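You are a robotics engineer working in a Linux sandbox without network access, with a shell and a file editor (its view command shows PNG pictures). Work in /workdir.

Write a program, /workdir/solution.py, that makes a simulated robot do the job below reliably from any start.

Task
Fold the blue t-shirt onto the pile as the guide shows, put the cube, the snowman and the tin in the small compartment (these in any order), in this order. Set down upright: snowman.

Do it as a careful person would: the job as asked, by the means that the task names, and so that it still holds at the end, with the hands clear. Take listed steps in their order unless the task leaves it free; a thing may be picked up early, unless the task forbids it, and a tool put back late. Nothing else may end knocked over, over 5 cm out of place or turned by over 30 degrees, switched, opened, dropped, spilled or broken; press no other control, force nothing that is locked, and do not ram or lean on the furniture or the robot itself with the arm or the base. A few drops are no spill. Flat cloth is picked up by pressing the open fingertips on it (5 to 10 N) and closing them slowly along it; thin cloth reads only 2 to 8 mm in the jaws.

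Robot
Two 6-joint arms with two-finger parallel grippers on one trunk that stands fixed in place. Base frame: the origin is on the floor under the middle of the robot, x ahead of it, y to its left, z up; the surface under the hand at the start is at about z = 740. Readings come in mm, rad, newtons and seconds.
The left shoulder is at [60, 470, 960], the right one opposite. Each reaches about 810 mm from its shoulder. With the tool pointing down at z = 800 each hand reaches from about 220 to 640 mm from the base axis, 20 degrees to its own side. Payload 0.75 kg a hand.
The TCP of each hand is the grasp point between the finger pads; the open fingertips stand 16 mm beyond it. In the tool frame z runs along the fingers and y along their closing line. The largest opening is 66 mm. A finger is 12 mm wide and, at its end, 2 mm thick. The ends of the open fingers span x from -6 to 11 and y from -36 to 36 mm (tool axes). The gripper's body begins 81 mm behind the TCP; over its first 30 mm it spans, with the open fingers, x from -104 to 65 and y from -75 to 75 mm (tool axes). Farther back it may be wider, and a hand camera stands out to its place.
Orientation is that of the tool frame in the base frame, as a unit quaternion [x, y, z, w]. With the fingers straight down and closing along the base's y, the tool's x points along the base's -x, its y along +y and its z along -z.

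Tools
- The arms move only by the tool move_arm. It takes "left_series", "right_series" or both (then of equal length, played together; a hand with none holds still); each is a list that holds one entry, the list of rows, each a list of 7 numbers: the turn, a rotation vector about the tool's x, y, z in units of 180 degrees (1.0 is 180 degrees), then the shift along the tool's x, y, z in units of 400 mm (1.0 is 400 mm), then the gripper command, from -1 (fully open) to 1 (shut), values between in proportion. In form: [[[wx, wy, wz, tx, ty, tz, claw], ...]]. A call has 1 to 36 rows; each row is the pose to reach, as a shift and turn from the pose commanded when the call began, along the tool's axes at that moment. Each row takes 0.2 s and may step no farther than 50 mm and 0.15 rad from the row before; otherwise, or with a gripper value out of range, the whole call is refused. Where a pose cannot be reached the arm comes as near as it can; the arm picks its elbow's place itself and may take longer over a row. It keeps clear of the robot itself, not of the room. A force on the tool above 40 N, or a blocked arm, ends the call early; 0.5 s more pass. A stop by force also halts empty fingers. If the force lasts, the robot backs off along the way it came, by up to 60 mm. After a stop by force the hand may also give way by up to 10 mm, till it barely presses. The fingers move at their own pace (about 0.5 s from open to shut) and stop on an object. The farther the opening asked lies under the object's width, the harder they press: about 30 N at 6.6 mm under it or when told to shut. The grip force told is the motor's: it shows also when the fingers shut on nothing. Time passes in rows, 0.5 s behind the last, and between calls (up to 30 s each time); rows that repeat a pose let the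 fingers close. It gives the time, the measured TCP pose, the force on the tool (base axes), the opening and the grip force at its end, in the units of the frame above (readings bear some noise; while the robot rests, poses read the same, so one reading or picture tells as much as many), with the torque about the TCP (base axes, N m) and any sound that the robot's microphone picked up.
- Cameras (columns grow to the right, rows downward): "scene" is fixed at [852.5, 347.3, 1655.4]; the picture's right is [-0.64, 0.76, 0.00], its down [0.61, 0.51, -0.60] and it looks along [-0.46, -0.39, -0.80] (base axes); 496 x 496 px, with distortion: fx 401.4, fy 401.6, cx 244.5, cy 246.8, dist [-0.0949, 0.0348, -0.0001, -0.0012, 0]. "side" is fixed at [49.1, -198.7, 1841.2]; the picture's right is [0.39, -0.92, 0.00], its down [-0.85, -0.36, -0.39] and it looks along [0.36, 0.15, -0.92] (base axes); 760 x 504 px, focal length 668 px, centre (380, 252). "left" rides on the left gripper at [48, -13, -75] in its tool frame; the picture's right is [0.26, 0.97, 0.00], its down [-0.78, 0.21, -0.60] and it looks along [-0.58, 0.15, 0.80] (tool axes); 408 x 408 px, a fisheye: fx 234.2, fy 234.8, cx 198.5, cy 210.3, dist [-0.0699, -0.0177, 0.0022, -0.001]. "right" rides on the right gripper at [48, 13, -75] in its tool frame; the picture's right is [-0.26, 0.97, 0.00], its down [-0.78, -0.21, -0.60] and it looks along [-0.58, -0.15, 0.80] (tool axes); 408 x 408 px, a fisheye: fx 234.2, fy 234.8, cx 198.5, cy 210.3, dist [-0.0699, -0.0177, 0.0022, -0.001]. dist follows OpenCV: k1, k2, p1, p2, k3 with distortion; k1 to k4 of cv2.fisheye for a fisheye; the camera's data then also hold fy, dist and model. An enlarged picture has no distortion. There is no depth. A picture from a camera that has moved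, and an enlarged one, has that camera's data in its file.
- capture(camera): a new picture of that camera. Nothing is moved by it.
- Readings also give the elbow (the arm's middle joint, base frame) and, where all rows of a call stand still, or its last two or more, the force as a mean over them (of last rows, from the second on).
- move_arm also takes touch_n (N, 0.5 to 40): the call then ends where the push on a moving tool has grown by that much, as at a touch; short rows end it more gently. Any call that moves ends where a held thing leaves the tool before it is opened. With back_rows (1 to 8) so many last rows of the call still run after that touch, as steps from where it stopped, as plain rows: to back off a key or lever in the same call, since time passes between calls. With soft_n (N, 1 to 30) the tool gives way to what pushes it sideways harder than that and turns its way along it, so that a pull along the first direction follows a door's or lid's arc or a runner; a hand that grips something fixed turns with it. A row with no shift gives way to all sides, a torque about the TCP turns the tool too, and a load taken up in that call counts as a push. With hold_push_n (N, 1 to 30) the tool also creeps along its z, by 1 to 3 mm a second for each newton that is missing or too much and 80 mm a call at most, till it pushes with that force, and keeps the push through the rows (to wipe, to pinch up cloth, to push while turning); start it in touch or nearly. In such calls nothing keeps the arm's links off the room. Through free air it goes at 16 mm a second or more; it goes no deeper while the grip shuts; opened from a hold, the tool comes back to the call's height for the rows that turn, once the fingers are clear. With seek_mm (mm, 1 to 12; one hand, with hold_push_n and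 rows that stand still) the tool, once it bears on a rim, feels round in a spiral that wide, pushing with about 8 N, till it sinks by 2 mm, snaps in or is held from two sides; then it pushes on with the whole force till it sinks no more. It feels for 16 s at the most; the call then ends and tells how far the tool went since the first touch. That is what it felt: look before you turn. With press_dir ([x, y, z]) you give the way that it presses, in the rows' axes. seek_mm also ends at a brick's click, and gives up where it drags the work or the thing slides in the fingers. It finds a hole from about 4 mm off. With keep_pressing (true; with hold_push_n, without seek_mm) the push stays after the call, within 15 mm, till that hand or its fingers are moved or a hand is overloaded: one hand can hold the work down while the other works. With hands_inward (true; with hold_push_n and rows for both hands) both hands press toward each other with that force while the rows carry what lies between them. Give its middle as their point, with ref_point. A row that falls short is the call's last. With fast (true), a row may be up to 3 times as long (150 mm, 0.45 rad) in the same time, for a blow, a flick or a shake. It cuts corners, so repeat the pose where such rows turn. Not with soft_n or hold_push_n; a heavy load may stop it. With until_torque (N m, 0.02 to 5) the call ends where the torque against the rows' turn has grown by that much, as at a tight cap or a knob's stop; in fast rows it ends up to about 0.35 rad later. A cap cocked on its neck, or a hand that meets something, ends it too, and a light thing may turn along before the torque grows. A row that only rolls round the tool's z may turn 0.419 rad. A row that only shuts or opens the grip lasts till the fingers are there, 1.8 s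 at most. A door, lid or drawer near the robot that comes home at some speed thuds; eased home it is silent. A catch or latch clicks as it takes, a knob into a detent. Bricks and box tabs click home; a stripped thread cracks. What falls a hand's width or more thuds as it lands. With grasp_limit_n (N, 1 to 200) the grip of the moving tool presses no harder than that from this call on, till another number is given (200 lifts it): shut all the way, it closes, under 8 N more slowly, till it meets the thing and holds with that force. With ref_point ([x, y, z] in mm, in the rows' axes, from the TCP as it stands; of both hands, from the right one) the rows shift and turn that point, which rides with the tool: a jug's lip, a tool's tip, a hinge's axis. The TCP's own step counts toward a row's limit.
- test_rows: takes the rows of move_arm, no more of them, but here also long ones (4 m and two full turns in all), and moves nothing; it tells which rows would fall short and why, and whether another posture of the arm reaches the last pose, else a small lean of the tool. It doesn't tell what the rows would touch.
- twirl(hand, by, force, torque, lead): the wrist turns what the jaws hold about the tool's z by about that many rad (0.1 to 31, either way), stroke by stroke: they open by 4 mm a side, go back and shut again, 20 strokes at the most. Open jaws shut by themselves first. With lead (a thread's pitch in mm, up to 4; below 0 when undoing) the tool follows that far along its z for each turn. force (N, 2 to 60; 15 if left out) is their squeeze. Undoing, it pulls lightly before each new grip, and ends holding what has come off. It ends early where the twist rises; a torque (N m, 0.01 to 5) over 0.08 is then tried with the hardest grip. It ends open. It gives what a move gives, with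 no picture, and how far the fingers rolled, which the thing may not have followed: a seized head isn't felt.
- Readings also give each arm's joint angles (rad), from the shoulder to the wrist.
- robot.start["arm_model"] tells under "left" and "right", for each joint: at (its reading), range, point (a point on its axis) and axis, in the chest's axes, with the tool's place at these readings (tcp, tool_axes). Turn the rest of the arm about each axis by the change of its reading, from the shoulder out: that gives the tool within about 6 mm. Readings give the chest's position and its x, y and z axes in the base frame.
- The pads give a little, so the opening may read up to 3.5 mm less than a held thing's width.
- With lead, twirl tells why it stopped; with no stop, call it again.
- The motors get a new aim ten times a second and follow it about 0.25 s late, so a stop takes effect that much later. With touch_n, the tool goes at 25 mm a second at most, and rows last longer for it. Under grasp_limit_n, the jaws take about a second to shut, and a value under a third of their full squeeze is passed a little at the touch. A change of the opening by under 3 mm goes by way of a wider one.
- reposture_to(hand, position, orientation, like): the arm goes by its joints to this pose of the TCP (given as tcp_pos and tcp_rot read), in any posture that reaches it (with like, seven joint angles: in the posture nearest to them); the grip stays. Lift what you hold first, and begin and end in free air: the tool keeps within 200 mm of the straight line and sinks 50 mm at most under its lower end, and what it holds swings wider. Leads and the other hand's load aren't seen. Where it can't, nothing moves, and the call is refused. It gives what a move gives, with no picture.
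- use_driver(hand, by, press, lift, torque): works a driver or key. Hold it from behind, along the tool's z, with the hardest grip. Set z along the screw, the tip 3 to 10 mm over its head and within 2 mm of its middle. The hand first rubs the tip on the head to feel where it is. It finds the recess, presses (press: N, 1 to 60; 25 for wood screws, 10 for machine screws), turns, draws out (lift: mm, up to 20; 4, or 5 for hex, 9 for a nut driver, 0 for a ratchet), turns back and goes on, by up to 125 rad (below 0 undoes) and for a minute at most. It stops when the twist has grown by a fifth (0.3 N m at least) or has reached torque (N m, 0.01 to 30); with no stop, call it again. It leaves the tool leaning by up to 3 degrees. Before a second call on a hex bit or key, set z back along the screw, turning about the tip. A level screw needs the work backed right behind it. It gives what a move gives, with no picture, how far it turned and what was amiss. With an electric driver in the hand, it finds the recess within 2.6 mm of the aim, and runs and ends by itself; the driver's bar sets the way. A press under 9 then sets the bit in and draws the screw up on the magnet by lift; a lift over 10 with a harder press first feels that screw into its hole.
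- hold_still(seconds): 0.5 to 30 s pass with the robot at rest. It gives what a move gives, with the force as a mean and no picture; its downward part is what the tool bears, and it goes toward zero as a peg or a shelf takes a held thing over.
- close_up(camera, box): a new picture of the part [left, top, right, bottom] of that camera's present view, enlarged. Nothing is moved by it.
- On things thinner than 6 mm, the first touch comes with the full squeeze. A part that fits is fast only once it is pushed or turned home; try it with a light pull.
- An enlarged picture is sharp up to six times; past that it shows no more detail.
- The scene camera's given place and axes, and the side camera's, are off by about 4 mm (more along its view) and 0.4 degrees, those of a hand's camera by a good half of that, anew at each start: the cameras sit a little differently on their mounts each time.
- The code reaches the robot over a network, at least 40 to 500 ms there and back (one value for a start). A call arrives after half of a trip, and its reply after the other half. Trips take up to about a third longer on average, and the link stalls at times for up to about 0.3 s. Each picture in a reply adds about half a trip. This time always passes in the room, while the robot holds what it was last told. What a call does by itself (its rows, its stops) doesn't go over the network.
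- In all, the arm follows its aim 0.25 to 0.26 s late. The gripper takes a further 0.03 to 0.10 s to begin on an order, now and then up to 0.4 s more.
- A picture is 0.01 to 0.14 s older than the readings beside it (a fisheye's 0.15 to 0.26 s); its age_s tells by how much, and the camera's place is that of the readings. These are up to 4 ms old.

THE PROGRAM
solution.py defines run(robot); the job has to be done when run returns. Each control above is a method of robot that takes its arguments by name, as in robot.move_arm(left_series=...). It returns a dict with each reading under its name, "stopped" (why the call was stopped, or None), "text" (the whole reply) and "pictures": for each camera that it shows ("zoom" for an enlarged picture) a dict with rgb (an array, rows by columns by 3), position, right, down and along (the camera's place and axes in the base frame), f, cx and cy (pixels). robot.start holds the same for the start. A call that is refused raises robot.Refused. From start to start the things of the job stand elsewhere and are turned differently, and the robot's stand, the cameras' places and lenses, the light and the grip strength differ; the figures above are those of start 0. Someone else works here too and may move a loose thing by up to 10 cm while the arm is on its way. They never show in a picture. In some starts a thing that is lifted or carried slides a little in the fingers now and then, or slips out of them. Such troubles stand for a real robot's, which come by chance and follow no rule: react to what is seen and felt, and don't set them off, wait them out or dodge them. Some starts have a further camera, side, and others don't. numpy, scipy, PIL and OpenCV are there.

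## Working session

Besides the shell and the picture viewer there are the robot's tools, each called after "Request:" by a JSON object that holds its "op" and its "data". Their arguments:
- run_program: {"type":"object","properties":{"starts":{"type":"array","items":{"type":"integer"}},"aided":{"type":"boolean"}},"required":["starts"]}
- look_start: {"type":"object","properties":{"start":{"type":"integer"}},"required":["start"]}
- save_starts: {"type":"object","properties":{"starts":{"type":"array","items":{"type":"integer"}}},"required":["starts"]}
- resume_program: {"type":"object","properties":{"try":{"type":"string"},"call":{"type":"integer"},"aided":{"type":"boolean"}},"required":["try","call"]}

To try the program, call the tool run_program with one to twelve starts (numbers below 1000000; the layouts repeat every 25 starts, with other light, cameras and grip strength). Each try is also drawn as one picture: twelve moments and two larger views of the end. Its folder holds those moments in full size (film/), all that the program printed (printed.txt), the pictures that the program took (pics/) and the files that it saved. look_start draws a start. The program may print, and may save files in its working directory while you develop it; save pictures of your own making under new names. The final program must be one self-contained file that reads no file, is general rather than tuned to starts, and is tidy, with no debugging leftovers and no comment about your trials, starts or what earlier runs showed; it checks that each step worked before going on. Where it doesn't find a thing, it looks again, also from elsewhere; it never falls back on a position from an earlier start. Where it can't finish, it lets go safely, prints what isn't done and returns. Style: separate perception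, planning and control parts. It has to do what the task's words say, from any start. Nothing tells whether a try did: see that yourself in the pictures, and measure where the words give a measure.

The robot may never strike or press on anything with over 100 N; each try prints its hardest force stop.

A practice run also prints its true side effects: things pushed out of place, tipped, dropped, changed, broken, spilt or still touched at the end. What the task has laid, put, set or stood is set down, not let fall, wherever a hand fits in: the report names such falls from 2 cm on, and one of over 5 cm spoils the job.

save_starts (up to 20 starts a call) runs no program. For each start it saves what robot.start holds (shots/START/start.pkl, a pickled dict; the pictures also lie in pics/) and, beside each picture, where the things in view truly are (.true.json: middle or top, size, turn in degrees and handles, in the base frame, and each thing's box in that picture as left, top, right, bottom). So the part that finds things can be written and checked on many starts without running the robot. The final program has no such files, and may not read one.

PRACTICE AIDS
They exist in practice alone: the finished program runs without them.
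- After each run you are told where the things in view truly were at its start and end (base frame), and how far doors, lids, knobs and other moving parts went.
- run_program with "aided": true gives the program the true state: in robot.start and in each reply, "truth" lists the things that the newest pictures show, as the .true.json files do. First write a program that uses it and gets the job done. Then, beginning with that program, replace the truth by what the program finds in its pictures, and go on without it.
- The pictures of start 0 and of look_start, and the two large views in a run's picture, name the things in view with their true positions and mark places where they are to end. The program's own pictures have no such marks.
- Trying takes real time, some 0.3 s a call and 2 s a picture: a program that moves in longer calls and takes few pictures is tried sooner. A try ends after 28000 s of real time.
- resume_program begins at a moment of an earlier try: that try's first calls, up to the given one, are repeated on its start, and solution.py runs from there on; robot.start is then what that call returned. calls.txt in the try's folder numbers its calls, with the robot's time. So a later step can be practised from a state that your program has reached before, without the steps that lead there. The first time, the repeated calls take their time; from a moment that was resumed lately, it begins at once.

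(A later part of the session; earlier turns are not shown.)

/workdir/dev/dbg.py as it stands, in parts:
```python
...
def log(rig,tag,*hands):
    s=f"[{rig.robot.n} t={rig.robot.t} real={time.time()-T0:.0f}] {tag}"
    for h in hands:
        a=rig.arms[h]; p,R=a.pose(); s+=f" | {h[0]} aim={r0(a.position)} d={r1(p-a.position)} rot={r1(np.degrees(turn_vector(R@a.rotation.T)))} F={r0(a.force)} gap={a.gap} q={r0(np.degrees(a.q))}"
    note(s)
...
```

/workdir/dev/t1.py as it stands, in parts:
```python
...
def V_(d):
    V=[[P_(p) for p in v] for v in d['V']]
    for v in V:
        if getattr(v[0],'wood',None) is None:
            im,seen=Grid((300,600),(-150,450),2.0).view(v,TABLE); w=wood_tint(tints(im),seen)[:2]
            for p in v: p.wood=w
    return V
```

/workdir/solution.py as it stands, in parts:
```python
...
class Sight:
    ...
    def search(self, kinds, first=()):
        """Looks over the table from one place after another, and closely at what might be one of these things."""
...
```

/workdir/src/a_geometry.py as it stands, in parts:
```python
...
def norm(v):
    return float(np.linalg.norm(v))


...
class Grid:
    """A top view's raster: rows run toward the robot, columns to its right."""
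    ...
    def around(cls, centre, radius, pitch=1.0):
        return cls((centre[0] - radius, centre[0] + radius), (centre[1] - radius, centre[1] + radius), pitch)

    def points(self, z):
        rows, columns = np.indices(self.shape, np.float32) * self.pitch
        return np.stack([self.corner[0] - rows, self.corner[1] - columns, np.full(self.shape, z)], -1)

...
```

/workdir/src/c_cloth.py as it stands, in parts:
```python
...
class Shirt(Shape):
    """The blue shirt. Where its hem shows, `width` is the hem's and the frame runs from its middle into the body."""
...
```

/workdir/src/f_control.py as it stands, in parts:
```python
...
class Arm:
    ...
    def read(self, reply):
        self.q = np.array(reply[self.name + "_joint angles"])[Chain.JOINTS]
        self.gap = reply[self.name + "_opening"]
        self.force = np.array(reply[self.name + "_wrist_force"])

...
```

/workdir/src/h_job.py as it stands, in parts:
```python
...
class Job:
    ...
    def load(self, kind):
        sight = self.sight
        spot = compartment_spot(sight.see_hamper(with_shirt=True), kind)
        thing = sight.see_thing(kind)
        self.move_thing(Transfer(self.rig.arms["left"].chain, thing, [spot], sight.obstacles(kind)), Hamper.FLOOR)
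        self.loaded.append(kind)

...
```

View /workdir/tmp/m.png

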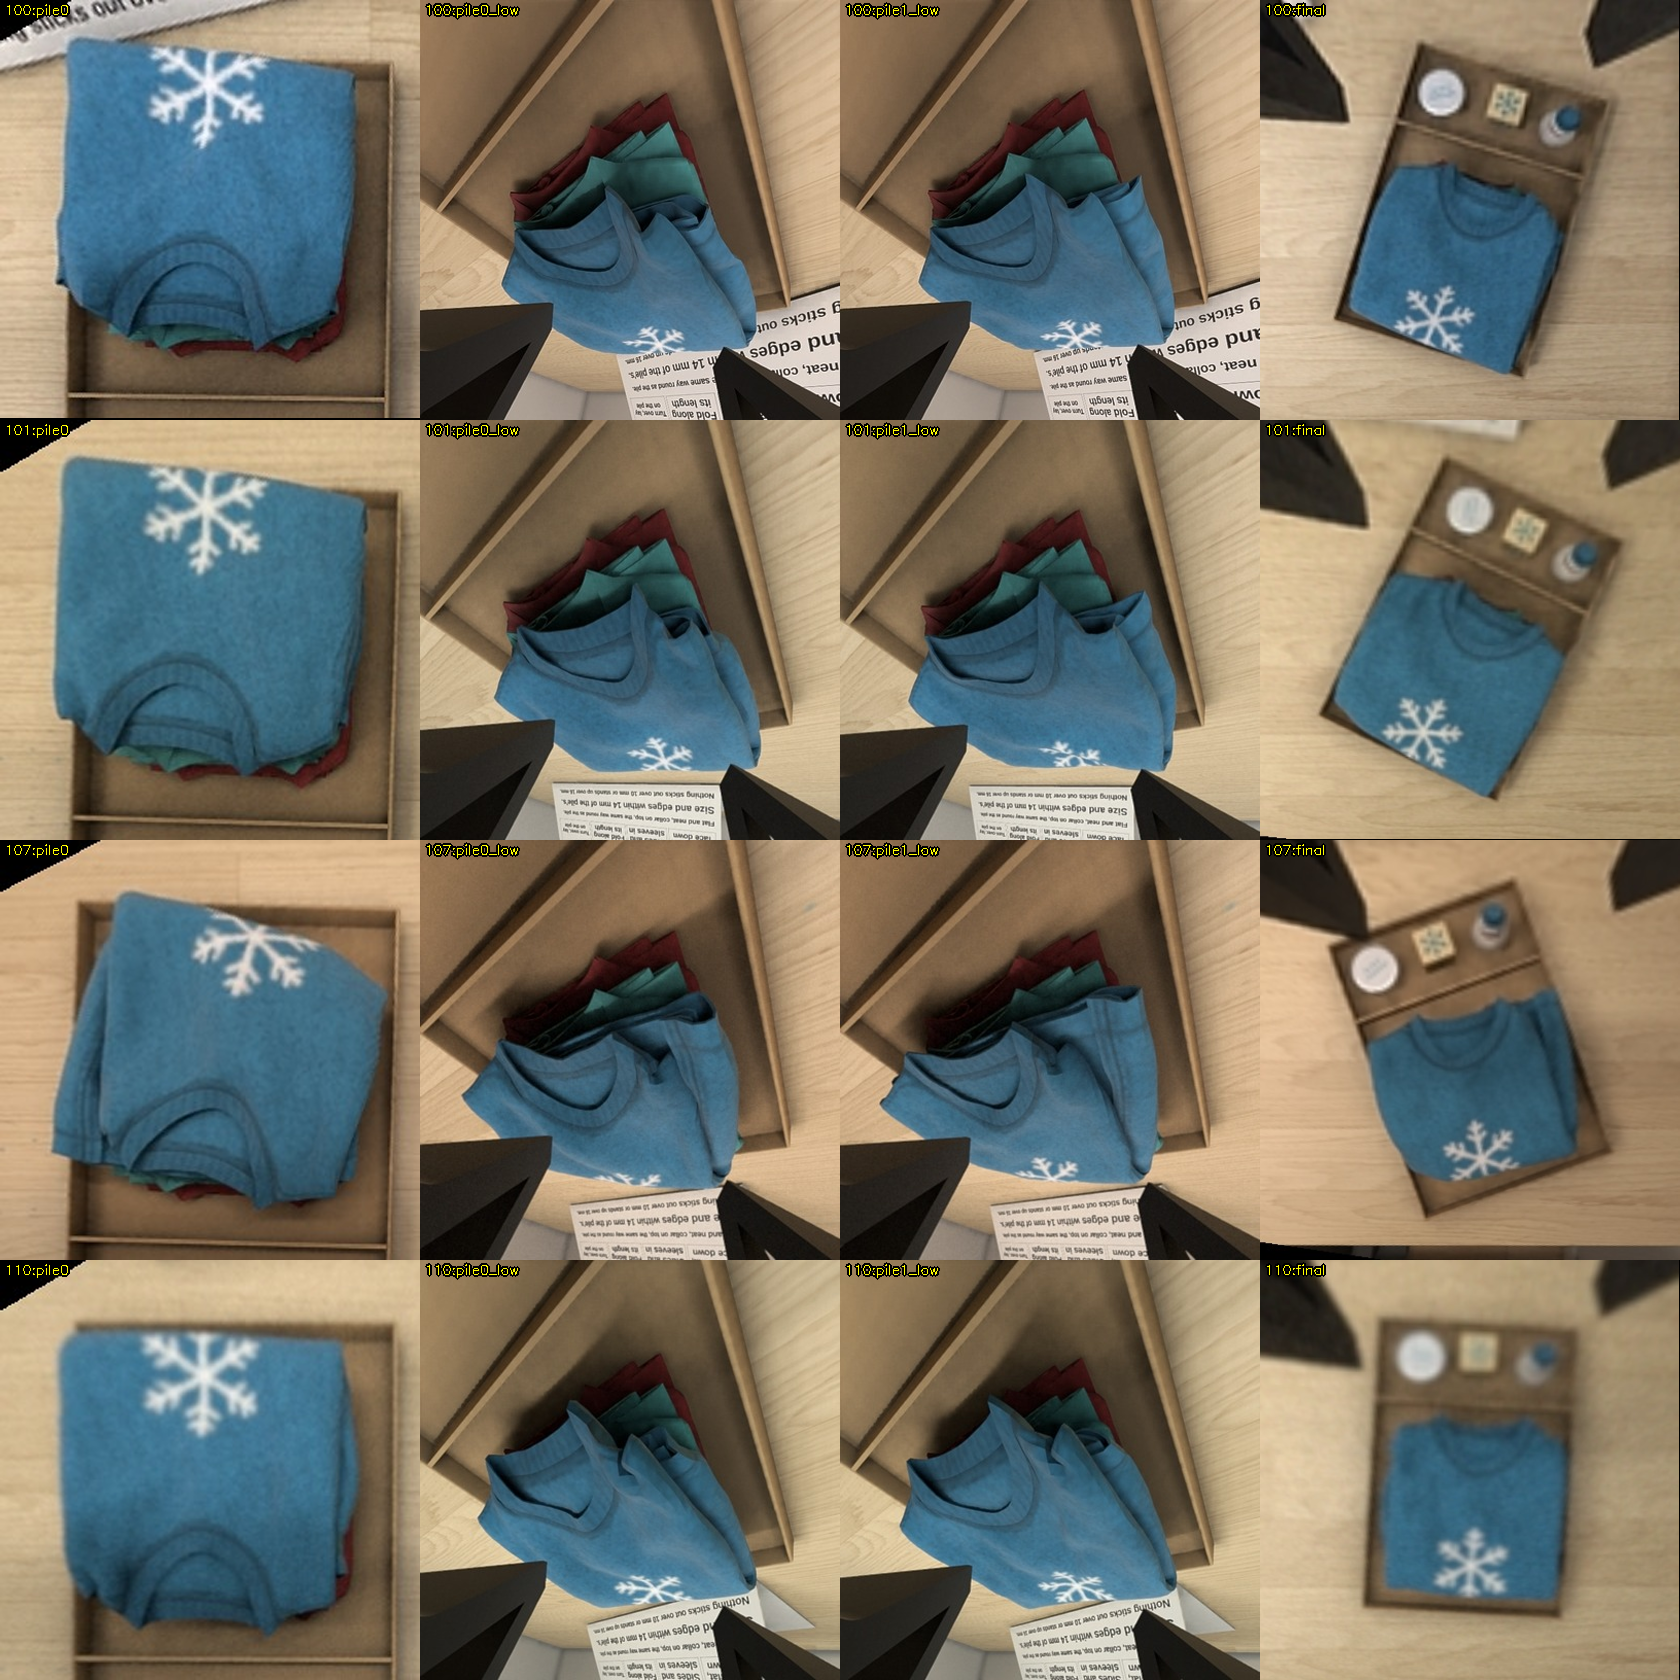

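```bash
cd /workdir && cat src/f_control.py; grep -n "def strain" -A22 src/a_geometry.py; sed -n 300,306p runs/018_start116/calls.txt | cut -c1-300
```

```text
# ======================================================================================================================
# Control
# ======================================================================================================================

class Arm:
    """Turns true poses of one hand into commands, making up for the sag and the friction of its soft joints."""

    FRICTION = np.radians([0.17, 0.74, 0.58, 0.08, 0.15, 0.46])
    COMPLIANCE = np.array([2.5, 2.0, 4.5, 40.0, 25.0, 40.0]) * 1e-3
    DROOP = np.radians([0.0, 0.2, -0.4, 0.0, 0.0, 0.0])
    REVERSAL = np.radians(0.15)

    def __init__(self, name, start):
        self.name = name
        self.chain = Chain(start["arm_model"][name], np.array(start["chest position"]))
        self.read(start)
        self.calibration = Calibration(self.chain, self.q, Picture(start["pictures"][name]))
        self.opening, self.least_gap, self.synced = self.gap, None, False
        self.restart()

    def read(self, reply):
        self.q = np.array(reply[self.name + "_joint angles"])[Chain.JOINTS]
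        self.gap = reply[self.name + "_opening"]
        self.force = np.array(reply[self.name + "_wrist_force"])

    def sag(self, q):
        return self.DROOP + self.COMPLIANCE * self.chain.weight_torques(q)

    def restart(self):
        """Takes the present readings for the aim, when the last command is not known."""
        self.aim_q, self.sliding, self.trim, self.press = self.q.copy(), np.zeros(6), np.zeros(6), 0.0
        self.position, self.rotation = self.pose()
        self.command = self.chain.forward(self.q - self.sag(self.q))[:2]

    def pose(self):
        return self.calibration.pose(self.q)

    def aim(self, position, rotation, press):
        """The command that takes the hand on to this pose."""
        q = self.calibration.readings(position, rotation, self.aim_q)
        self.sliding = np.clip(self.sliding + (q - self.aim_q) / self.REVERSAL, -1, 1)
        self.aim_q, self.position, self.rotation, self.press = q, position, rotation, press
        lead = self.FRICTION * self.sliding - self.sag(q) + self.trim
        if press:
            lead -= self.COMPLIANCE * self.chain.jacobian(q)[2][2] * press / 1000
        return self.chain.forward(q + lead)[:2]

    def row(self, command, opening):
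        (tip, rot), (new_tip, new_rot) = self.command, command
        shift = (new_tip - TIP * new_rot[:, 2] - tip + TIP * rot[:, 2]) @ rot
        claw = np.clip(1 - 2 * opening / OPEN, -1, 1)
        return [float(v) for v in (*turn_vector(rot.T @ new_rot) / np.pi, *shift / 400, claw)]


class Rig:
    """Both arms and the cameras."""

    ROW_SHIFT, ROW_TURN, CALL_ROWS = 49.0, 0.147, 36

    def __init__(self, robot):
        self.robot = robot
        self.arms = {hand: Arm(hand, robot.start) for hand in HANDS}
        self.scene = Picture(robot.start["pictures"]["scene"])
        self.hand_cameras = {hand: Picture(robot.start["pictures"][hand]) for hand in HANDS}
        self.table, self.wood, self.guide = TableMap(), {}, None

    def note(self, reply):
        for arm in self.arms.values():
            arm.read(reply)
        return reply

    def wait(self, seconds=0.5):
        self.note(self.robot.hold_still(seconds=seconds))

    def swing(self, hand, position, rotation):
        """Goes by the joints to a pose in free air. After it the arm's command is known exactly."""
        arm = self.arms[hand]
        q = arm.calibration.readings(np.array(position, float), rotation, posture_guess(arm.chain, position, rotation))
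        tip, rot = arm.chain.forward(q - arm.sag(q))[:2]
        self.note(self.robot.reposture_to(hand=hand, position=(tip - TIP * rot[:, 2]).tolist(),
                                          orientation=Rotation.from_matrix(rot).as_quat().tolist(),
                                          like=np.insert(q, 2, 0.0).tolist()))
        arm.restart()
        arm.command, arm.synced = (tip, rot), True

    def move(self, ease=True, **steps):
        """Plays one Step or a list of them for each hand named; the hands pass their n-th steps together."""
        steps = {hand: way if isinstance(way, list) else [way] for hand, way in steps.items()}
        count = max(map(len, steps.values()))
        rows = []
        for k in range(count):
            now = {hand: way[k] if k < len(way) else Step(press=way[-1].press) for hand, way in steps.items()}
            rows += self.interpolate(now, ease and k == count - 1)
        while rows:
            rows = self.within_limits(rows)
            rows = rows[self.play(rows[:self.CALL_ROWS]):]

    def travel(self, **steps):
        """Takes empty hands to a Step each: together, or one after the other where they would come too close."""
        def crowding(order):
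            poses, total = {hand: (arm.position, arm.rotation) for hand, arm in self.arms.items()}, 0.0
            for group in order:
                starts = dict(poses)
                for u in np.linspace(0.1, 1, 10):
                    for hand in group:
                        (position, rotation), step = starts[hand], steps[hand]
                        poses[hand] = (position + u * (step.position - position),
                                       rotation @ turn(u * turn_vector(rotation.T @ step.rotation)))
                    total = max(total, 30 - clearance(self.arms, poses))
            return total + 3 * len(order)

        hands = list(steps)
        for group in min([hands], [[hand] for hand in hands], [[hand] for hand in hands[::-1]], key=crowding):
            self.move(**{hand: steps[hand] for hand in group})

    def glide(self, speed=225.0, lean=0.0, then=(), **ways):
        """Takes hands smoothly through lists of (position, yaw) and then through Steps; they lean to keep apart."""
        options = []
        for more in (0, 10, 20, 30, 40):
            steps = glide_steps(self.arms, ways, speed, lean + more)
            options.append((self.least_room(steps), steps))
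            if options[-1][0] > 12:
                break
        steps = max(options, key=lambda option: option[0])[1]
        self.move(not then, **{hand: way + list(then) for hand, way in steps.items()})

    def least_room(self, steps):
        rooms = []
        for row in zip(*steps.values()):
            poses = {hand: (arm.position, arm.rotation) for hand, arm in self.arms.items()}
            poses.update({hand: (step.position, step.rotation) for hand, step in zip(steps, row)})
            rooms.append(clearance(self.arms, poses))
        return min(rooms)

    def interpolate(self, steps, ease):
        spans, count = {}, 1.0
        for hand, step in steps.items():
            arm = self.arms[hand]
            shift = np.zeros(3) if step.position is None else step.position - arm.position
            twist = np.zeros(3) if step.rotation is None else turn_vector(arm.rotation.T @ step.rotation)
            opening = arm.opening if step.opening is None else step.opening
            spans[hand] = arm.position, shift, arm.rotation, twist, arm.opening, opening, arm.press, step.press
            count = max(count, norm(shift) / step.speed / ROW_SECONDS, norm(twist) / ROW_EASY_TURN,
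                        step.seconds / ROW_SECONDS)
        count = int(np.ceil(count - 0.05))
        shares = list(np.arange(1, count + 1) / count)
        if ease and max(norm(span[1]) + 200 * norm(span[3]) for span in spans.values()) > 12 * count:
            shares.insert(-1, 1 - 0.25 / count)
        rows = []
        for u in shares:
            rows.append({})
            for hand, (position, shift, rotation, twist, open_from, open_to, press_from, press_to) in spans.items():
                arm = self.arms[hand]
                arm.opening = open_from + u * (open_to - open_from)
                press = press_from + u * (press_to - press_from)
                rows[-1][hand] = arm.aim(position + u * shift, rotation @ turn(u * twist), press), arm.opening
        return rows

    def within_limits(self, rows):
        """Splits the rows that step farther than the robot allows."""
        last, result = {hand: self.arms[hand].command for hand in rows[0]}, []
        for row in rows:
            moves, parts = {}, 1
            for hand, ((tip, rot), _) in row.items():
                moves[hand] = tip - last[hand][0], turn_vector(last[hand][1].T @ rot)
                shift = moves[hand][0] - TIP * (rot[:, 2] - last[hand][1][:, 2])
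                parts = max(parts, norm(shift) / self.ROW_SHIFT, norm(moves[hand][1]) / self.ROW_TURN)
            parts = int(np.ceil(parts))
            for u in np.arange(1, parts + 1) / parts:
                result.append({hand: ((last[hand][0] + u * shift, last[hand][1] @ turn(u * twist)), row[hand][1])
                               for hand, (shift, twist) in moves.items()})
            last = {hand: row[hand][0] for hand in row}
        return result

    def play(self, rows):
        """Sends rows to the robot and tells how many it got through."""
        arms = [self.arms[hand] for hand in rows[0]]
        reply = self.note(self.robot.move_arm(
            **{arm.name + "_series": [[arm.row(*row[arm.name]) for row in rows]] for arm in arms}))
        stopped, short = reply["stopped"], re.search(r".*short by.*", reply["text"])
        for arm in arms:
            arm.command = arm.chain.forward(arm.q)[:2] if stopped else rows[-1][arm.name][0]
            arm.synced &= not (stopped or short)
        lost = [arm for arm in self.arms.values() if arm.least_gap is not None and arm.gap < arm.least_gap]
        shifted = re.search(r"row (\d+).*left the tool", stopped or "")
        if not lost and not short and (shifted or not stopped):
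            return max(1, int(shifted.group(1))) if shifted else len(rows)
        self.wait()
        for arm in arms:
            command = arm.command
            arm.restart()
            arm.command = arm.command if short else command
        for arm in lost:
            arm.least_gap = None
        raise Halted(f"the {lost[0].name} hand lost its hold" if lost else stopped or short.group(0))

    def trim(self, *hands):
        """At rest in free air: lets the next commands make up for what the hand is still off its aim."""
        for hand in hands:
            arm = self.arms[hand]
            arm.trim = arm.trim + arm.aim_q - arm.q

    def hand_picture(self, hand, box=None):
        """A picture from a hand at rest, with the camera's true pose."""
        reply = self.robot.close_up(camera=hand, box=box) if box else self.robot.capture(camera=hand)
        picture = Picture(reply["pictures"]["zoom" if box else hand], self.wood.get(hand))
        picture.position, picture.axes = self.arms[hand].calibration.camera(self.arms[hand].q)
        return picture

    def learn_wood(self, camera, pictures):
        """Notes the tint that bare wood has to a camera."""
        image, seen = Grid((300, 600), (-150, 450), 2.0).view(pictures, TABLE)
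        self.wood[camera] = wood_tint(tints(image), seen)[:2]
        for picture in pictures:
            picture.wood = self.wood[camera]

    def scene_pictures(self, points, tile):
        """Enlarged scene pictures, each of at most `tile` pixels of the whole view, that cover these points."""
        size = np.array(self.scene.rgb.shape[1::-1])
        pixels = np.clip(self.scene.project(points), 0, size - 1)
        low, high = pixels.min(0), pixels.max(0)
        counts = np.maximum(np.ceil((high - low) / tile), 1).astype(int)
        span = max(((high - low) / counts).max(), 40)
        pictures = []
        for cell in np.ndindex(*counts):
            centre = low + (np.array(cell) + 0.5) * (high - low) / counts
            if (np.abs(pixels - centre) <= span / 2 + 1).all(1).any():
                box = np.r_[np.maximum(centre - 0.53 * span, 0), np.minimum(centre + 0.53 * span + 1, size)]
                reply = self.robot.close_up(camera="scene", box=[int(v) for v in box])
                pictures.append(Picture(reply["pictures"]["zoom"], self.wood.get("scene")))
        return pictures


class Halted(Trouble):
    """A move that ended early."""


160:    def strain(self, position, fingers):
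161-        """Above zero where the arm would be stretched out or stoop too low, or its wrist too straight or too bent."""
162-        wrist, elbow = self.wrist_and_elbow(position, fingers)
163-        forearm = unit(wrist - elbow)
164-        aside = unit(np.cross(UP, wrist - self.shoulder))
165-        down, sideways = (fingers * np.cross(aside, forearm)).sum(-1), np.abs((fingers * aside).sum(-1))
166-        stretch = np.linalg.norm(wrist - self.shoulder, axis=-1) - self.MAX_STRETCH
167-        stoop = (self.shoulder[2] + self.MIN_ELBOW_RISE - elbow[..., 2]) / 2
168-        straight, bent = 0.2 - down - 0.7 * np.maximum(sideways - 0.15, 0), -0.4 - (fingers * forearm).sum(-1)
169-        return np.max([stretch, stoop, 60 * straight, 60 * bent], 0)
170-
171-    def balls(self, position, rotation):
172-        """Centres and radii of balls that fill the hand and the forearm."""
173-        wrist, elbow = self.wrist_and_elbow(position, rotation[:, 2])
174-        centres = np.r_[position + self.HAND[:, :3] @ rotation.T, np.linspace(wrist, elbow, 6)]
175-        return centres, np.r_[self.HAND[:, 3], np.full(6, 42.0)]
176-
177-
178-class Picture:
179-    """A camera's picture with the means to go between pixels and space."""
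180-
181-    def __init__(self, data, wood=None):
182-        self.rgb, self.wood = np.ascontiguousarray(data["rgb"]), wood
300 509.4 s close_up
301 512.3 s move_arm
302 514.8 s move_arm
303 516.1 s move_arm
304 519.1 s move_arm
305 520.3 s hold_still
306 522.3 s move_arm
```

```bash
cd /workdir && cat src/g_setup.py | sed -n 40,69p; cat src/g_sight.py; sed -n 126,150p runs/018_start116/log.txt | cut -c1-200; grep -n "collar" dev/*.py | cut -c1-220 | head -20
```

```text
    if len(arm.calibration.sightings) < 4:
        raise Trouble(f"the {hand} hand's camera does not find its place over the table")


def hand_views(rig, hand, points, tiles=(1, 1)):
    """Enlarged pictures from a hand at rest, in columns and rows, that cover these points as far as it sees them."""
    whole = rig.hand_cameras[hand]
    whole.position, whole.axes = rig.arms[hand].calibration.camera(rig.arms[hand].q)
    size, overlap = np.array(whole.rgb.shape[1::-1]), 3 if tiles[1] == 1 else 16
    pixels = np.clip(whole.project(points), 8, size - 8)
    low, span = pixels.min(0), np.ptp(pixels, axis=0) / tiles
    boxes = [np.r_[np.maximum(low + cell * span - overlap, 0), np.minimum(low + (cell + 1) * span + overlap, size)]
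             for cell in map(np.array, np.ndindex(*tiles))]
    return [rig.hand_picture(hand, [int(v) for v in box]) for box in boxes]


def look_down(rig, centre, radius, height=420.0, hands=HANDS, tiles=(1, 1)):
    """Empty hands look down at a part of the table. Gives each one's pictures."""
    closest = 170 if len(hands) > 1 else 0
    poses = {hand: view_pose(rig.arms[hand].chain, centre, height, closest, rig.guide) for hand in hands}
    for hand, arm in rig.arms.items():
        if hand not in hands and arm.least_gap is None and SIDE[hand] * arm.position[1] < 300:
            stand_by(rig, hand)
    rig.travel(**{hand: Step(*pose, OPEN) for hand, pose in poses.items()})
    for hand in hands:
        if not rig.arms[hand].synced:
            rig.swing(hand, *poses[hand])
    rig.wait()
    ring = np.array([at(centre[:2] + radius * direction(a), TABLE) for a in range(0, 360, 20)])
    return [hand_views(rig, hand, ring, tiles) for hand in hands]
class Sight:
    """Looks at things with the hands' cameras, and keeps where they were last seen."""

    def __init__(self, rig):
        self.rig, self.things, self.hamper, self.shirt = rig, {}, None, None
        views = look_down(rig, np.array([420.0, 0.0]), 300, 430)
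        self.edge = table_edge(views[0] + views[1])
        rig.guide = Guide(look_down(rig, np.array([600.0, -40.0]), 280, 400, ("left",))[0])
        offset = np.mean([arm.calibration.x[9] for arm in rig.arms.values()])
        self.near = max(270 + offset, min(self.edge + 10, 322 + offset))
        self.middle = np.array([self.near + 170, 0.0])

    def obstacles(self, but=None):
        things = [thing for kind, thing in self.things.items() if kind is not but]
        return Obstacles(self.rig.guide, things, self.shirt, self.hamper)

    def see_shirt(self, z=TABLE + 4):
        for shift in ((0, 0), (0, -170), (0, 170), (-120, 0)):
            centre = self.middle + shift
            try:
                views = look_down(self.rig, centre, 290, 430, HANDS, (2, 1))
                self.shirt = Shirt(Grid.around(centre, 290), views, z)
                return self.shirt
            except Trouble as trouble:
                last = trouble
        raise last

    def see_hamper(self, expected=None, with_shirt=False):
        """Looks with the right hand, till the hamper is seen from right above it."""
        first = self.hamper.origin if expected is None else np.array(expected[:2], float)
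        places = [first + shift for shift in ((0, 0), (0, 0), (0, -130), (0, 130), (90, 0), (-90, 0))]
        for centre in places:
            pictures = look_down(self.rig, centre, 225, 400, ("right",))[0]
            try:
                pile = pile_place(pictures, Grid.around(centre, 260, 2.0), with_shirt)
                places[1][:] = pile
                hamper = Hamper(pictures, pile)
            except Trouble:
                continue
            if norm(hamper.origin - centre) < 45 or centre is not places[0]:
                self.hamper, self.hamper_pictures = hamper, pictures
                return hamper
            places[1][:] = hamper.origin
        raise Trouble("the hamper is not in sight")

    def best_sighting(self, kind, pictures, centre, radius, floor=TABLE, skip=()):
        grid = Grid.around(centre, radius, 4.0)
        places = grid.points(floor)
        keep = (places[..., 0] > self.edge) & (self.rig.guide.room(places[..., None, :], np.zeros(1)) > 10)
        for point in skip:
            keep &= np.linalg.norm(places[..., :2] - point, axis=-1) > 45
        keep[0, 0] = True
        return max((Thing(kind, picture, places[keep][:, :2], floor) for picture in pictures),
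                   key=lambda thing: thing.score)

    def see_closely(self, kinds, centre, floor=TABLE):
        """Looks with the left hand from close above, for one of these kinds of things. Gives the thing, or None."""
        for _ in range(3):
            pictures = look_down(self.rig, centre, 85, 250, ("left",))[0]
            thing = max((self.best_sighting(kind, pictures, centre, 45, floor) for kind in kinds),
                        key=lambda thing: thing.score / thing.kind.least)
            if norm(thing.xy - centre) < 30 or thing.score < 0.6 * thing.kind.least:
                break
            centre = thing.xy
        if not thing.found:
            return None
        self.things[thing.kind] = thing
        return thing

    def search(self, kinds, first=()):
        """Looks over the table from one place after another, and closely at what might be one of these things."""
        missing = list(kinds)
        shifts = ((20, 220), (-70, 60), (60, 420), (130, 80), (-90, 330), (0, -120), (0, 560))
        for centre in [*first, *(self.middle + shifts)]:
            pictures = look_down(self.rig, centre, 250, 400, ("left",), (2, 2))[0]
            checked = [thing.xy for kind, thing in self.things.items() if kind not in missing]
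            for _ in range(5):
                guess = max((self.best_sighting(kind, pictures, centre, 230, skip=checked) for kind in KINDS),
                            key=lambda thing: thing.score)
                if guess.score < 0.22:
                    break
                thing = self.see_closely(KINDS, guess.xy)
                checked.append(guess.xy)
                missing = [kind for kind in missing if not thing or kind is not thing.kind]
                if not missing:
                    return
        raise Trouble(f"the {missing[0].name} is not in sight")

    def see_thing(self, kind):
        last = self.things[kind]
        if not self.see_closely([kind], last.xy, last.floor):
            self.search([kind], [last.xy])
        return self.things[kind]


[496 t=874.3 real=3539] lay_by_sleeves
!! play: Halted('stopped in row 6 (right hand): the force on the tool passed its limit at 40 N (the readings are from after the stop); the commanded pose is now the measured one')
!! pinch: RuntimeError('too many troubles')
!! lay_by_sleeves: RuntimeError('too many troubles')
!! fold: RuntimeError('too many troubles')
Traceback (most recent call last):
  File "solution.py", line 2125, in g
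    try: r=f(*a,**k)
           ~^^^^^^^^
  File "solution.py", line 1476, in play
    raise Halted(f"the {lost[0].name} hand lost its hold" if lost else stopped or short.group(0))
<run_path>.Halted: stopped in row 6 (right hand): the force on the tool passed its limit at 40 N (the readings are from after the stop); the commanded pose is now the measured one

During handling of the above exception, another exception occurred:

Traceback (most recent call last):
  File "solution.py", line 2125, in g
    try: r=f(*a,**k)
           ~^^^^^^^^
  File "solution.py", line 1533, in pinch
    rig.move(False, **steps)
    ~~~~~~~~^^^^^^^^^^^^^^^^
  File "solution.py", line 1377, in move
    rows = rows[self.play(rows[:self.CALL_ROWS]):]
                ~~~~~~~~~^^^^^^^^^^^^^^^^^^^^^^^
dev/e13.py:13:def by_shoulders(rig,shirt,collar,near,y0,tag):
dev/e13.py:14:    grips={}; F=(collar or shirt).frame
dev/e13.py:17:        if collar: v=side*98; grips[hand]=Grip.on_edge(F.world(collar.along(v)[1],v),-F.along,18,slack=25)
dev/e13.py:24:    rig.glide(lean=15 if collar else 0,**{h:[(rig.arms[h].position+50*UP,yaw_of(rig.arms[h].rotation))]+w for h,w in ways.items()})
dev/e13.py:25:    if not collar: span=stretch(rig,span+50,6)
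dev/e13.py:27:    rig.glide(lean=15 if collar else 0,**abreast(rig,[(near-25,y0,1060),(near+60,y0,1000),(near+190,y0,830),(near+(295 if collar else 280),y0,750)],span))
dev/e13.py:77:        s=top(rig,f'top{k}',c); hem=len(s.points)>48000 and s.square_end((222,278),range(360)); collar=s.collar()
dev/e13.py:78:        sleeves=hem and [len(s.sleeve(i)) for i in (1,-1)]; note('hem',hem and r0([*s.frame.origin,s.frame.angle,s.width,s.length]),sleeves,s.print_shows,bool(collar))
dev/e13.py:81:        if collar and abs(wrap(collar.frame.angle))<50: by_shoulders(rig,s,collar,near,y0,f'g{k}')
dev/e14.py:32:def by_shoulders(rig,shirt,collar,near,y0,tag):
dev/e14.py:33:    grips={}; F=(collar or shirt).frame
dev/e14.py:36:        if collar:
dev/e14.py:37:            v=side*(112 if hand=='left' else 128); grips[hand]=Grip.on_edge(F.world(collar.along(v)[1],v),direction(F.angle+180+side*25),14,slack=20)
dev/e14.py:45:    rig.glide(lean=15 if collar else 0,**{h:[(rig.arms[h].position+50*UP,yaw_of(rig.arms[h].rotation))]+w for h,w in ways.items()})
dev/e14.py:47:    rig.glide(lean=15 if collar else 0,**abreast(rig,[(near-25,y0,1060),(near+60,y0,1000),(near+190,y0,830),(near+(290 if collar else 280),y0,750)],span))
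dev/e14.py:70:def length_fold(rig,shirt,collar_over):
dev/e14.py:72:    if collar_over: grips=far_grips(shirt,18)
dev/e14.py:77:        ways[h]=arc(rig,h,at(g.end,TABLE+3),at(F.world(target,v),TABLE+20),95,12,0,UP*np.radians(-SIDE[h]*50 if collar_over else 0))
dev/e14.py:78:    rig.move(**kept_apart(rig.arms,ways)); log(rig,'length',*HANDS); scene_shot(rig,'length',[*F.world(100 if collar_over else 230,0),760],170)
dev/e14.py:79:    lay_off(rig,{h:F.along*(-1 if collar_over else 1) for h in HANDS})
```

```bash
cd /workdir && ls runs/018_start116/film | tail -4; tail -5 runs/018_start116/log.txt | cut -c1-300; grep -n "free_hands" runs/018_start116/log.txt | cut -c1-300; grep -n "PINCH_PRESS\|MAX_STRETCH\|MIN_ELBOW\|HAND = " -A1 src/a_geometry.py | head -30; ls runs/013_start*/ | head -30; git -C /workdir log --oneline 2>/dev/null | head -3; grep -rn "def collar" --include=*.py . | head -3
```

```text
08_525s.png
09_667s.png
10_782s.png
11_885s.png
    if S['bad']>S.get('most',5) or S.get('tops',0)>S.get('most_tops',13): raise RuntimeError('too many troubles')
                                                                          ^^^^^^^^^^^^^^^^^^^^^^^^^^^^^^^^^^^^^^^
RuntimeError: too many troubles

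[501 t=885.3 real=3547] end
70:[305 t=520.3 real=2202] free_hands
103:[448 t=813.6 real=3466] free_hands
105:[449 t=815.6 real=3468] free_hands
118:[475 t=850.2 real=3505] free_hands
123:[488 t=867.9 real=3527] free_hands
20:PINCH_PRESS = 7.0
21-UP = np.array([0.0, 0.0, 1.0])
--
93:    MAX_STRETCH, MIN_ELBOW_RISE = 583.0, 86.0
94:    HAND = np.array([[0, 0, -22, 22], [0, 0, -65, 36], [0, -52, -110, 28], [0, 52, -110, 28], [0, 0, -120, 40],
95-                     [48, 0, -91, 28], [-86, 0, -125, 32], [-45, 0, -150, 26], [0, 0, -170, 40]], float)
--
166:        stretch = np.linalg.norm(wrist - self.shoulder, axis=-1) - self.MAX_STRETCH
167:        stoop = (self.shoulder[2] + self.MIN_ELBOW_RISE - elbow[..., 2]) / 2
168-        straight, bent = 0.2 - down - 0.7 * np.maximum(sideways - 0.15, 0), -0.4 - (fingers * forearm).sum(-1)
runs/013_start20/:
calls.txt
film
film.png
g1_hang_scene.jpg
g1_hang_side.jpg
g2_hang_scene.jpg
g2_hang_side.jpg
g3_hang_scene.jpg
g3_hang_side.jpg
log.txt
pics
printed.txt
solution.py
top0.jpg
top0.pkl
top1.jpg
top1.pkl
top2.jpg
top2.pkl
top3.jpg
top3.pkl
top4.jpg
top4.pkl

runs/013_start22/:
calls.txt
film
film.png
g1_hang_scene.jpg
./src/e_plan1.py:74:def collar_grips(shirt):
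./solution.py:1103:def collar_grips(shirt):
./runs/018_start118/solution.py:1103:def collar_grips(shirt):
```

View /workdir/runs/018_start116/film.png

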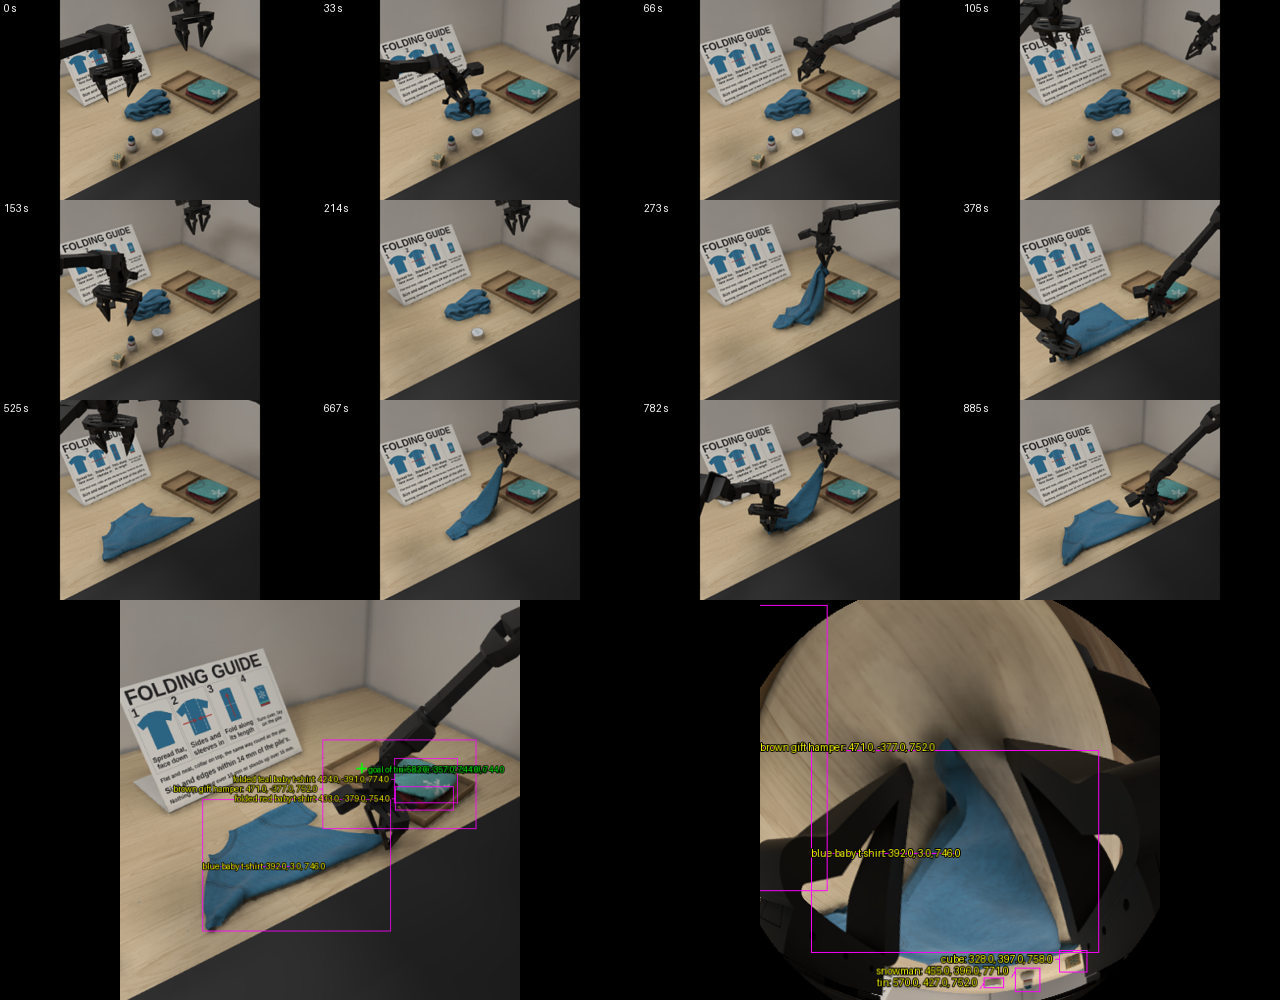

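```bash
cd /workdir && grep -h "pinch" runs/018_start*/log.txt | grep -v "!!" | tr '|' '\n' | grep "aim=" | python3 -c "
import sys,re,numpy as np
R=[]
for l in sys.stdin:
    aim=eval(re.search(r'aim=(\[.*?\])',l).group(1)); F=eval(re.search(r'F=(\[.*?\])',l).group(1)); q=eval(re.search(r'q=(\[.*?\])',l).group(1)); R.append((q[4],l.strip()[0],aim,F,q))
R.sort(key=lambda r:r[0])
for r in R[:26]: print(r)
print(len(R))
"; grep -A12 "    def collar" runs/013_start20/solution.py | head -30; sed -n 85,160p src/a_geometry.py
```

```text
(15, 'r', [616, -59, 748], [7, 2, 2], [34, 58, 66, 39, 15, -49])
(19, 'l', [619, 61, 748], [6, -3, 1], [33, 58, 66, 44, 19, -60])
(19, 'r', [317, -58, 742], [-1, -6, 12], [52, 34, 111, 62, 19, -4])
(21, 'r', [307, -63, 742], [-2, -6, 11], [50, 34, 116, 85, 21, -30])
(21, 'l', [284, 64, 742], [-2, 4, 9], [54, 33, 113, 56, 21, -5])
(21, 'r', [637, -53, 748], [5, 2, 4], [32, 62, 56, 37, 21, -53])
(21, 'l', [591, 35, 748], [8, -4, 2], [34, 61, 60, 42, 21, -56])
(22, 'r', [285, -68, 742], [-2, -6, 8], [51, 32, 115, 65, 22, -6])
(22, 'l', [291, 60, 742], [-3, 6, 14], [51, 34, 112, 59, 22, -7])
(22, 'l', [632, 62, 748], [8, -3, 4], [31, 63, 55, 36, 22, -47])
(22, 'r', [627, -58, 748], [8, 4, 2], [31, 62, 56, 36, 22, -48])
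(23, 'l', [601, 45, 748], [7, -3, 4], [33, 60, 61, 43, 23, -54])
(23, 'l', [320, 79, 742], [-2, 5, 8], [48, 33, 114, 62, 23, -12])
(23, 'r', [281, -64, 743], [-3, -6, 11], [53, 34, 112, 62, 23, 1])
(24, 'l', [328, 79, 742], [-4, 6, 10], [45, 35, 113, 81, 24, -28])
(25, 'l', [611, 42, 748], [9, -4, 1], [33, 63, 55, 38, 25, -54])
(25, 'r', [345, -52, 742], [-6, -7, 13], [48, 37, 103, 54, 25, -4])
(26, 'r', [589, -50, 747], [6, 2, 4], [34, 57, 65, 39, 26, -59])
(26, 'l', [642, 67, 748], [8, -3, 4], [30, 64, 52, 33, 26, -45])
(26, 'r', [328, -63, 742], [-4, -6, 11], [45, 36, 110, 76, 26, -25])
(27, 'l', [342, 59, 742], [-5, 7, 11], [47, 37, 104, 52, 27, 3])
(28, 'l', [302, 69, 743], [-3, 5, 9], [47, 35, 114, 80, 28, -23])
(32, 'r', [604, -78, 747], [8, 3, 2], [30, 58, 60, 28, 32, -38])
(32, 'l', [573, 41, 747], [7, -4, 2], [36, 59, 58, 23, 32, -40])
(34, 'r', [589, -50, 747], [6, 3, 0], [35, 59, 58, 18, 34, -34])
(36, 'r', [594, -74, 746], [7, 4, 3], [34, 59, 56, 13, 36, -33])
189
    def collar(self):
        """Where the outline shows the neck between sloping shoulders: the outline in a frame that points out of it."""
        outline = self.outline.astype(np.float32)
        corners = cv2.convexHull(outline, returnPoints=False)[:, 0]
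        for a, b in zip(corners, np.roll(corners, -1)):
            chord = outline[b] - outline[a]
            if 60 < norm(chord) < 100:
                shape = Shape(self.points, Frame((outline[a] + outline[b]) / 2, heading(chord) - 90))
                dip, *shoulders = [-shape.along(v)[1] for v in (0, -90, 90)]
                if 6 < dip < 26 and all(14 < drop < 45 for drop in shoulders):
                    return shape
        return None

    def local(self, xy):
        return (np.asarray(xy, float)[..., :2] - self.origin) @ np.array([self.along, self.across]).T


class Chain:
    """The kinematics of one arm."""

    JOINTS = [0, 1, 3, 4, 5, 6]
    MAX_STRETCH, MIN_ELBOW_RISE = 583.0, 86.0
    HAND = np.array([[0, 0, -22, 22], [0, 0, -65, 36], [0, -52, -110, 28], [0, 52, -110, 28], [0, 0, -120, 40],
                     [48, 0, -91, 28], [-86, 0, -125, 32], [-45, 0, -150, 26], [0, 0, -170, 40]], float)

    def __init__(self, model, chest):
        self.zero = np.array(model["at"])[self.JOINTS]
        self.limits = np.array(model["range"])[self.JOINTS]
        self.axes = unit(np.array(model["axis"])[self.JOINTS])
        self.points = np.array(model["point"])[self.JOINTS] + chest
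        u, _, v = np.linalg.svd(np.array(model["tool_axes"]).T)
        self.rotation = u @ v
        self.tip = np.array(model["tcp"]) + chest + TIP * self.rotation[:, 2]
        self.shoulder, self.hand_length = self.points[1], norm(self.tip - self.points[4])
        self.upper_arm, self.forearm = norm(self.points[2] - self.shoulder), norm(self.points[4] - self.points[2])
        self.cross = np.cross(np.eye(3), self.axes[:, None, :])
        self.cross2 = self.cross @ self.cross

    def forward(self, q):
        """Tip, tool axes, joint axes and joint points for joint angles of any leading shape."""
        angle = (np.asarray(q) - self.zero)[..., None, None]
        steps = np.eye(3) + np.sin(angle) * self.cross + (1 - np.cos(angle)) * self.cross2
        rot, point, axes, points = np.eye(3), self.points[0], [], []
        for j, following in enumerate([*self.points[1:], self.tip]):
            rot = rot @ steps[..., j, :, :]
            axes.append(rot @ self.axes[j])
            points.append(point + 0 * axes[-1])
            point = point + rot @ (following - self.points[j])
        return point, rot @ self.rotation, np.stack(axes, -2), np.stack(points, -2)

    def jacobian(self, q):
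        tip, rot, axes, points = self.forward(q)
        return tip, rot, np.vstack([np.cross(axes, tip - points).T, axes.T])

    def inverse(self, position, rotation, q):
        """The joint angles near q that give this pose."""
        q = np.array(q, float)
        for _ in range(25):
            tip, rot, jacobian = self.jacobian(q)
            error = np.r_[position - tip, turn_vector(rotation @ rot.T)]
            if np.abs(error[:3]).max() < 0.05 and np.abs(error[3:]).max() < 3e-4:
                break
            step = np.linalg.lstsq(jacobian, error, rcond=1e-6)[0]
            q += step * min(1.0, 0.3 / np.abs(step).max())
        return q

    def weight_torques(self, q):
        """Roughly what the arm's own weight puts on each joint, in N m."""
        _, rot, axes, points = self.forward(q)
        shoulder, elbow, wrist = points[..., 1, :], points[..., 2, :], points[..., 4, :]
        links = [(0.8, (shoulder + elbow) / 2, 1), (0.9, 0.45 * elbow + 0.55 * wrist, 2),
                 (0.9, wrist + 85 * rot[..., 2], 4)]
        torques = 0.0
        for mass, centre, last in links:
            lever = centre[..., None, :] - points
            moment = lever[..., 0] * axes[..., 1] - lever[..., 1] * axes[..., 0]
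            torques = torques + mass * 9.81e-3 * moment * (np.arange(6) <= last)
        return torques

    def wrist_and_elbow(self, position, fingers):
        """Where these are, with the elbow up, for a tip's position and directions of the fingers of any shape."""
        wrist = position - self.hand_length * fingers
        span = np.linalg.norm(wrist - self.shoulder, axis=-1, keepdims=True)
        along = (wrist - self.shoulder) / span
        run = np.minimum((self.upper_arm ** 2 - self.forearm ** 2 + span ** 2) / (2 * span), self.upper_arm)
        rise = np.sqrt(self.upper_arm ** 2 - run ** 2)
        return wrist, self.shoulder + run * along + rise * unit(UP - along[..., 2:] * along)

    def strain(self, position, fingers):
```

```bash
cd /workdir && grep -h "pinch" runs/018_start116/log.txt | grep -v "!!" | grep "| r" | cut -c1-200; grep -h "pinch" runs/018_start*/log.txt | grep -v "!!" | tr '|' '\n' | grep "aim=" | python3 -c "
import sys,re,numpy as np
R=[]
for l in sys.stdin:
    aim=eval(re.search(r'aim=(\[.*?\])',l).group(1)); F=eval(re.search(r'F=(\[.*?\])',l).group(1)); q=eval(re.search(r'q=(\[.*?\])',l).group(1)); d=eval(re.search(r' d=(\[.*?\])',l).group(1)); R.append((-np.linalg.norm(F),l.strip()[0],aim,F,d,q))
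R.sort(key=lambda r:r[0])
for r in R[:12]: print(r[1:])
"; cat runs/018_start116/printed.txt | tail; cat dev/t1.py
```

```text
[175 t=264.6 real=406] pinch yaw91/lean0 | r aim=[539, -209, 742] d=[2.1, -0.9, 4.0] rot=[0.3, -0.2, -0.0] F=[0, 0, 12] gap=2.1 q=[32, 54, 63, -4, 61, -61]
[209 t=342.9 real=1024] pinch yaw90/lean0 | r aim=[354, -160, 742] d=[-1.8, 3.2, 4.6] rot=[0.8, 0.2, -0.1] F=[-5, -4, 16] gap=3.3 q=[50, 35, 101, -4, 42, -41]
[239 t=394.8 real=1489] pinch yaw74/lean0 yaw-67/lean0 | r aim=[335, -113, 742] d=[7.8, -0.5, 7.6] rot=[0.7, -0.5, -1.2] F=[5, 3, 6] gap=3.0 q=[55, 39, 93, -5, 46, -19] | l aim=[357, 162, 742] d=[6.9,
[257 t=421.6 real=1634] pinch yaw54/lean0 | r aim=[356, -167, 742] d=[-2.1, 5.0, 5.5] rot=[0.6, -0.1, 0.1] F=[-3, -1, 16] gap=3.6 q=[50, 35, 101, -5, 42, -6]
[317 t=538.9 real=2233] pinch yaw80/lean0 | r aim=[316, -196, 742] d=[-0.9, 0.0, 4.9] rot=[0.1, 0.3, -0.3] F=[-5, -4, 18] gap=3.0 q=[51, 29, 114, -5, 36, -30]
[364 t=643.0 real=2715] pinch yaw81/lean0 | r aim=[314, -186, 742] d=[-2.7, -0.1, 4.4] rot=[0.0, 0.4, -0.5] F=[-6, -3, 23] gap=3.0 q=[52, 30, 112, -5, 36, -29]
[410 t=742.4 real=3162] pinch yaw94/lean0 | r aim=[314, -185, 742] d=[-3.3, -1.3, 4.4] rot=[-0.2, 0.4, -0.2] F=[-7, -6, 24] gap=2.4 q=[52, 30, 112, -5, 36, -42]
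('r', [512, -189, 742], [-20, -14, 19], [4.0, -17.1, 3.7], [21, 49, 76, 29, 54, 13])
('r', [314, -185, 742], [-7, -6, 24], [-3.3, -1.3, 4.4], [52, 30, 112, -5, 36, -42])
('r', [314, -186, 742], [-6, -3, 23], [-2.7, -0.1, 4.4], [52, 30, 112, -5, 36, -29])
('r', [316, -196, 742], [-5, -4, 18], [-0.9, 0.0, 4.9], [51, 29, 114, -5, 36, -30])
('r', [359, -169, 742], [-3, -1, 17], [-1.8, 3.3, 4.9], [43, 36, 97, 3, 49, -26])
('r', [354, -160, 742], [-5, -4, 16], [-1.8, 3.2, 4.6], [50, 35, 101, -4, 42, -41])
('r', [683, -242, 748], [-11, -2, 12], [-3.0, 2.1, 1.2], [9, 63, 56, 54, 45, -95])
('r', [356, -167, 742], [-3, -1, 16], [-2.1, 5.0, 5.5], [50, 35, 101, -5, 42, -6])
('r', [345, -52, 742], [-6, -7, 13], [2.4, 1.5, 5.5], [48, 37, 103, 54, 25, -4])
('l', [291, 60, 742], [-3, 6, 14], [6.4, -1.0, 6.4], [51, 34, 112, 59, 22, -7])
('r', [366, -151, 742], [-2, -2, 15], [-0.7, 0.4, 2.7], [44, 39, 92, 3, 52, -71])
('r', [364, -80, 742], [0, 1, 14], [-1.4, 2.4, 5.0], [53, 43, 83, -3, 56, -46])
import glob
for f in sorted(glob.glob('src/*.py'))+['dev/dbg.py']: exec(open(f).read())
def P_(d):
    p=Picture.__new__(Picture); p.__dict__.update(d); return p
def V_(d):
    V=[[P_(p) for p in v] for v in d['V']]
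    for v in V:
        if getattr(v[0],'wood',None) is None:
            im,seen=Grid((300,600),(-150,450),2.0).view(v,TABLE); w=wood_tint(tints(im),seen)[:2]
            for p in v: p.wood=w
    return V
```

```bash
cd /workdir; cat > dev/shirts.py <<'E'
# collects Shirt outlines of runs into cache/shirts.pkl
import sys; exec(open('dev/t1.py').read())
import re
f='cache/shirts.pkl'; D=pickle.load(open(f,'rb')) if os.path.exists(f) else {}
for run in sys.argv[1:]:
    for folder in sorted(glob.glob(f'runs/{run}_start*')):
        log_=open(folder+'/log.txt').read(); items=[(n,f'{folder}/look{int(k):03d}.pkl') for n,k in re.findall(r'(top\d+) look(\d+)',log_)] or [(os.path.basename(p)[:-4],p) for p in sorted(glob.glob(folder+'/top*.pkl'))]
        for n,p in items:
            key=(run,folder.split('start')[1],n)
            if key in D: continue
            try:
                d=pickle.load(open(p,'rb')); V=V_(d); c=d['look'][0] if 'look' in d else np.array([440.,0]); s=Shirt(Grid.around(c,290),V)
                D[key]=dict(points=s.points.astype(np.float32),outline=s.outline,print_shows=s.print_shows,truth=d['things'].get('blue baby t-shirt'),offset=d.get('offset'))
            except Exception as e: print(key,e)
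pickle.dump(D,open(f,'wb')); print(len(D))
E
time python3 dev/shirts.py 018 012 013 014 015 | tail -5
```

```text
340
real	0m49.650s
user	0m43.844s
sys	0m4.141s
```

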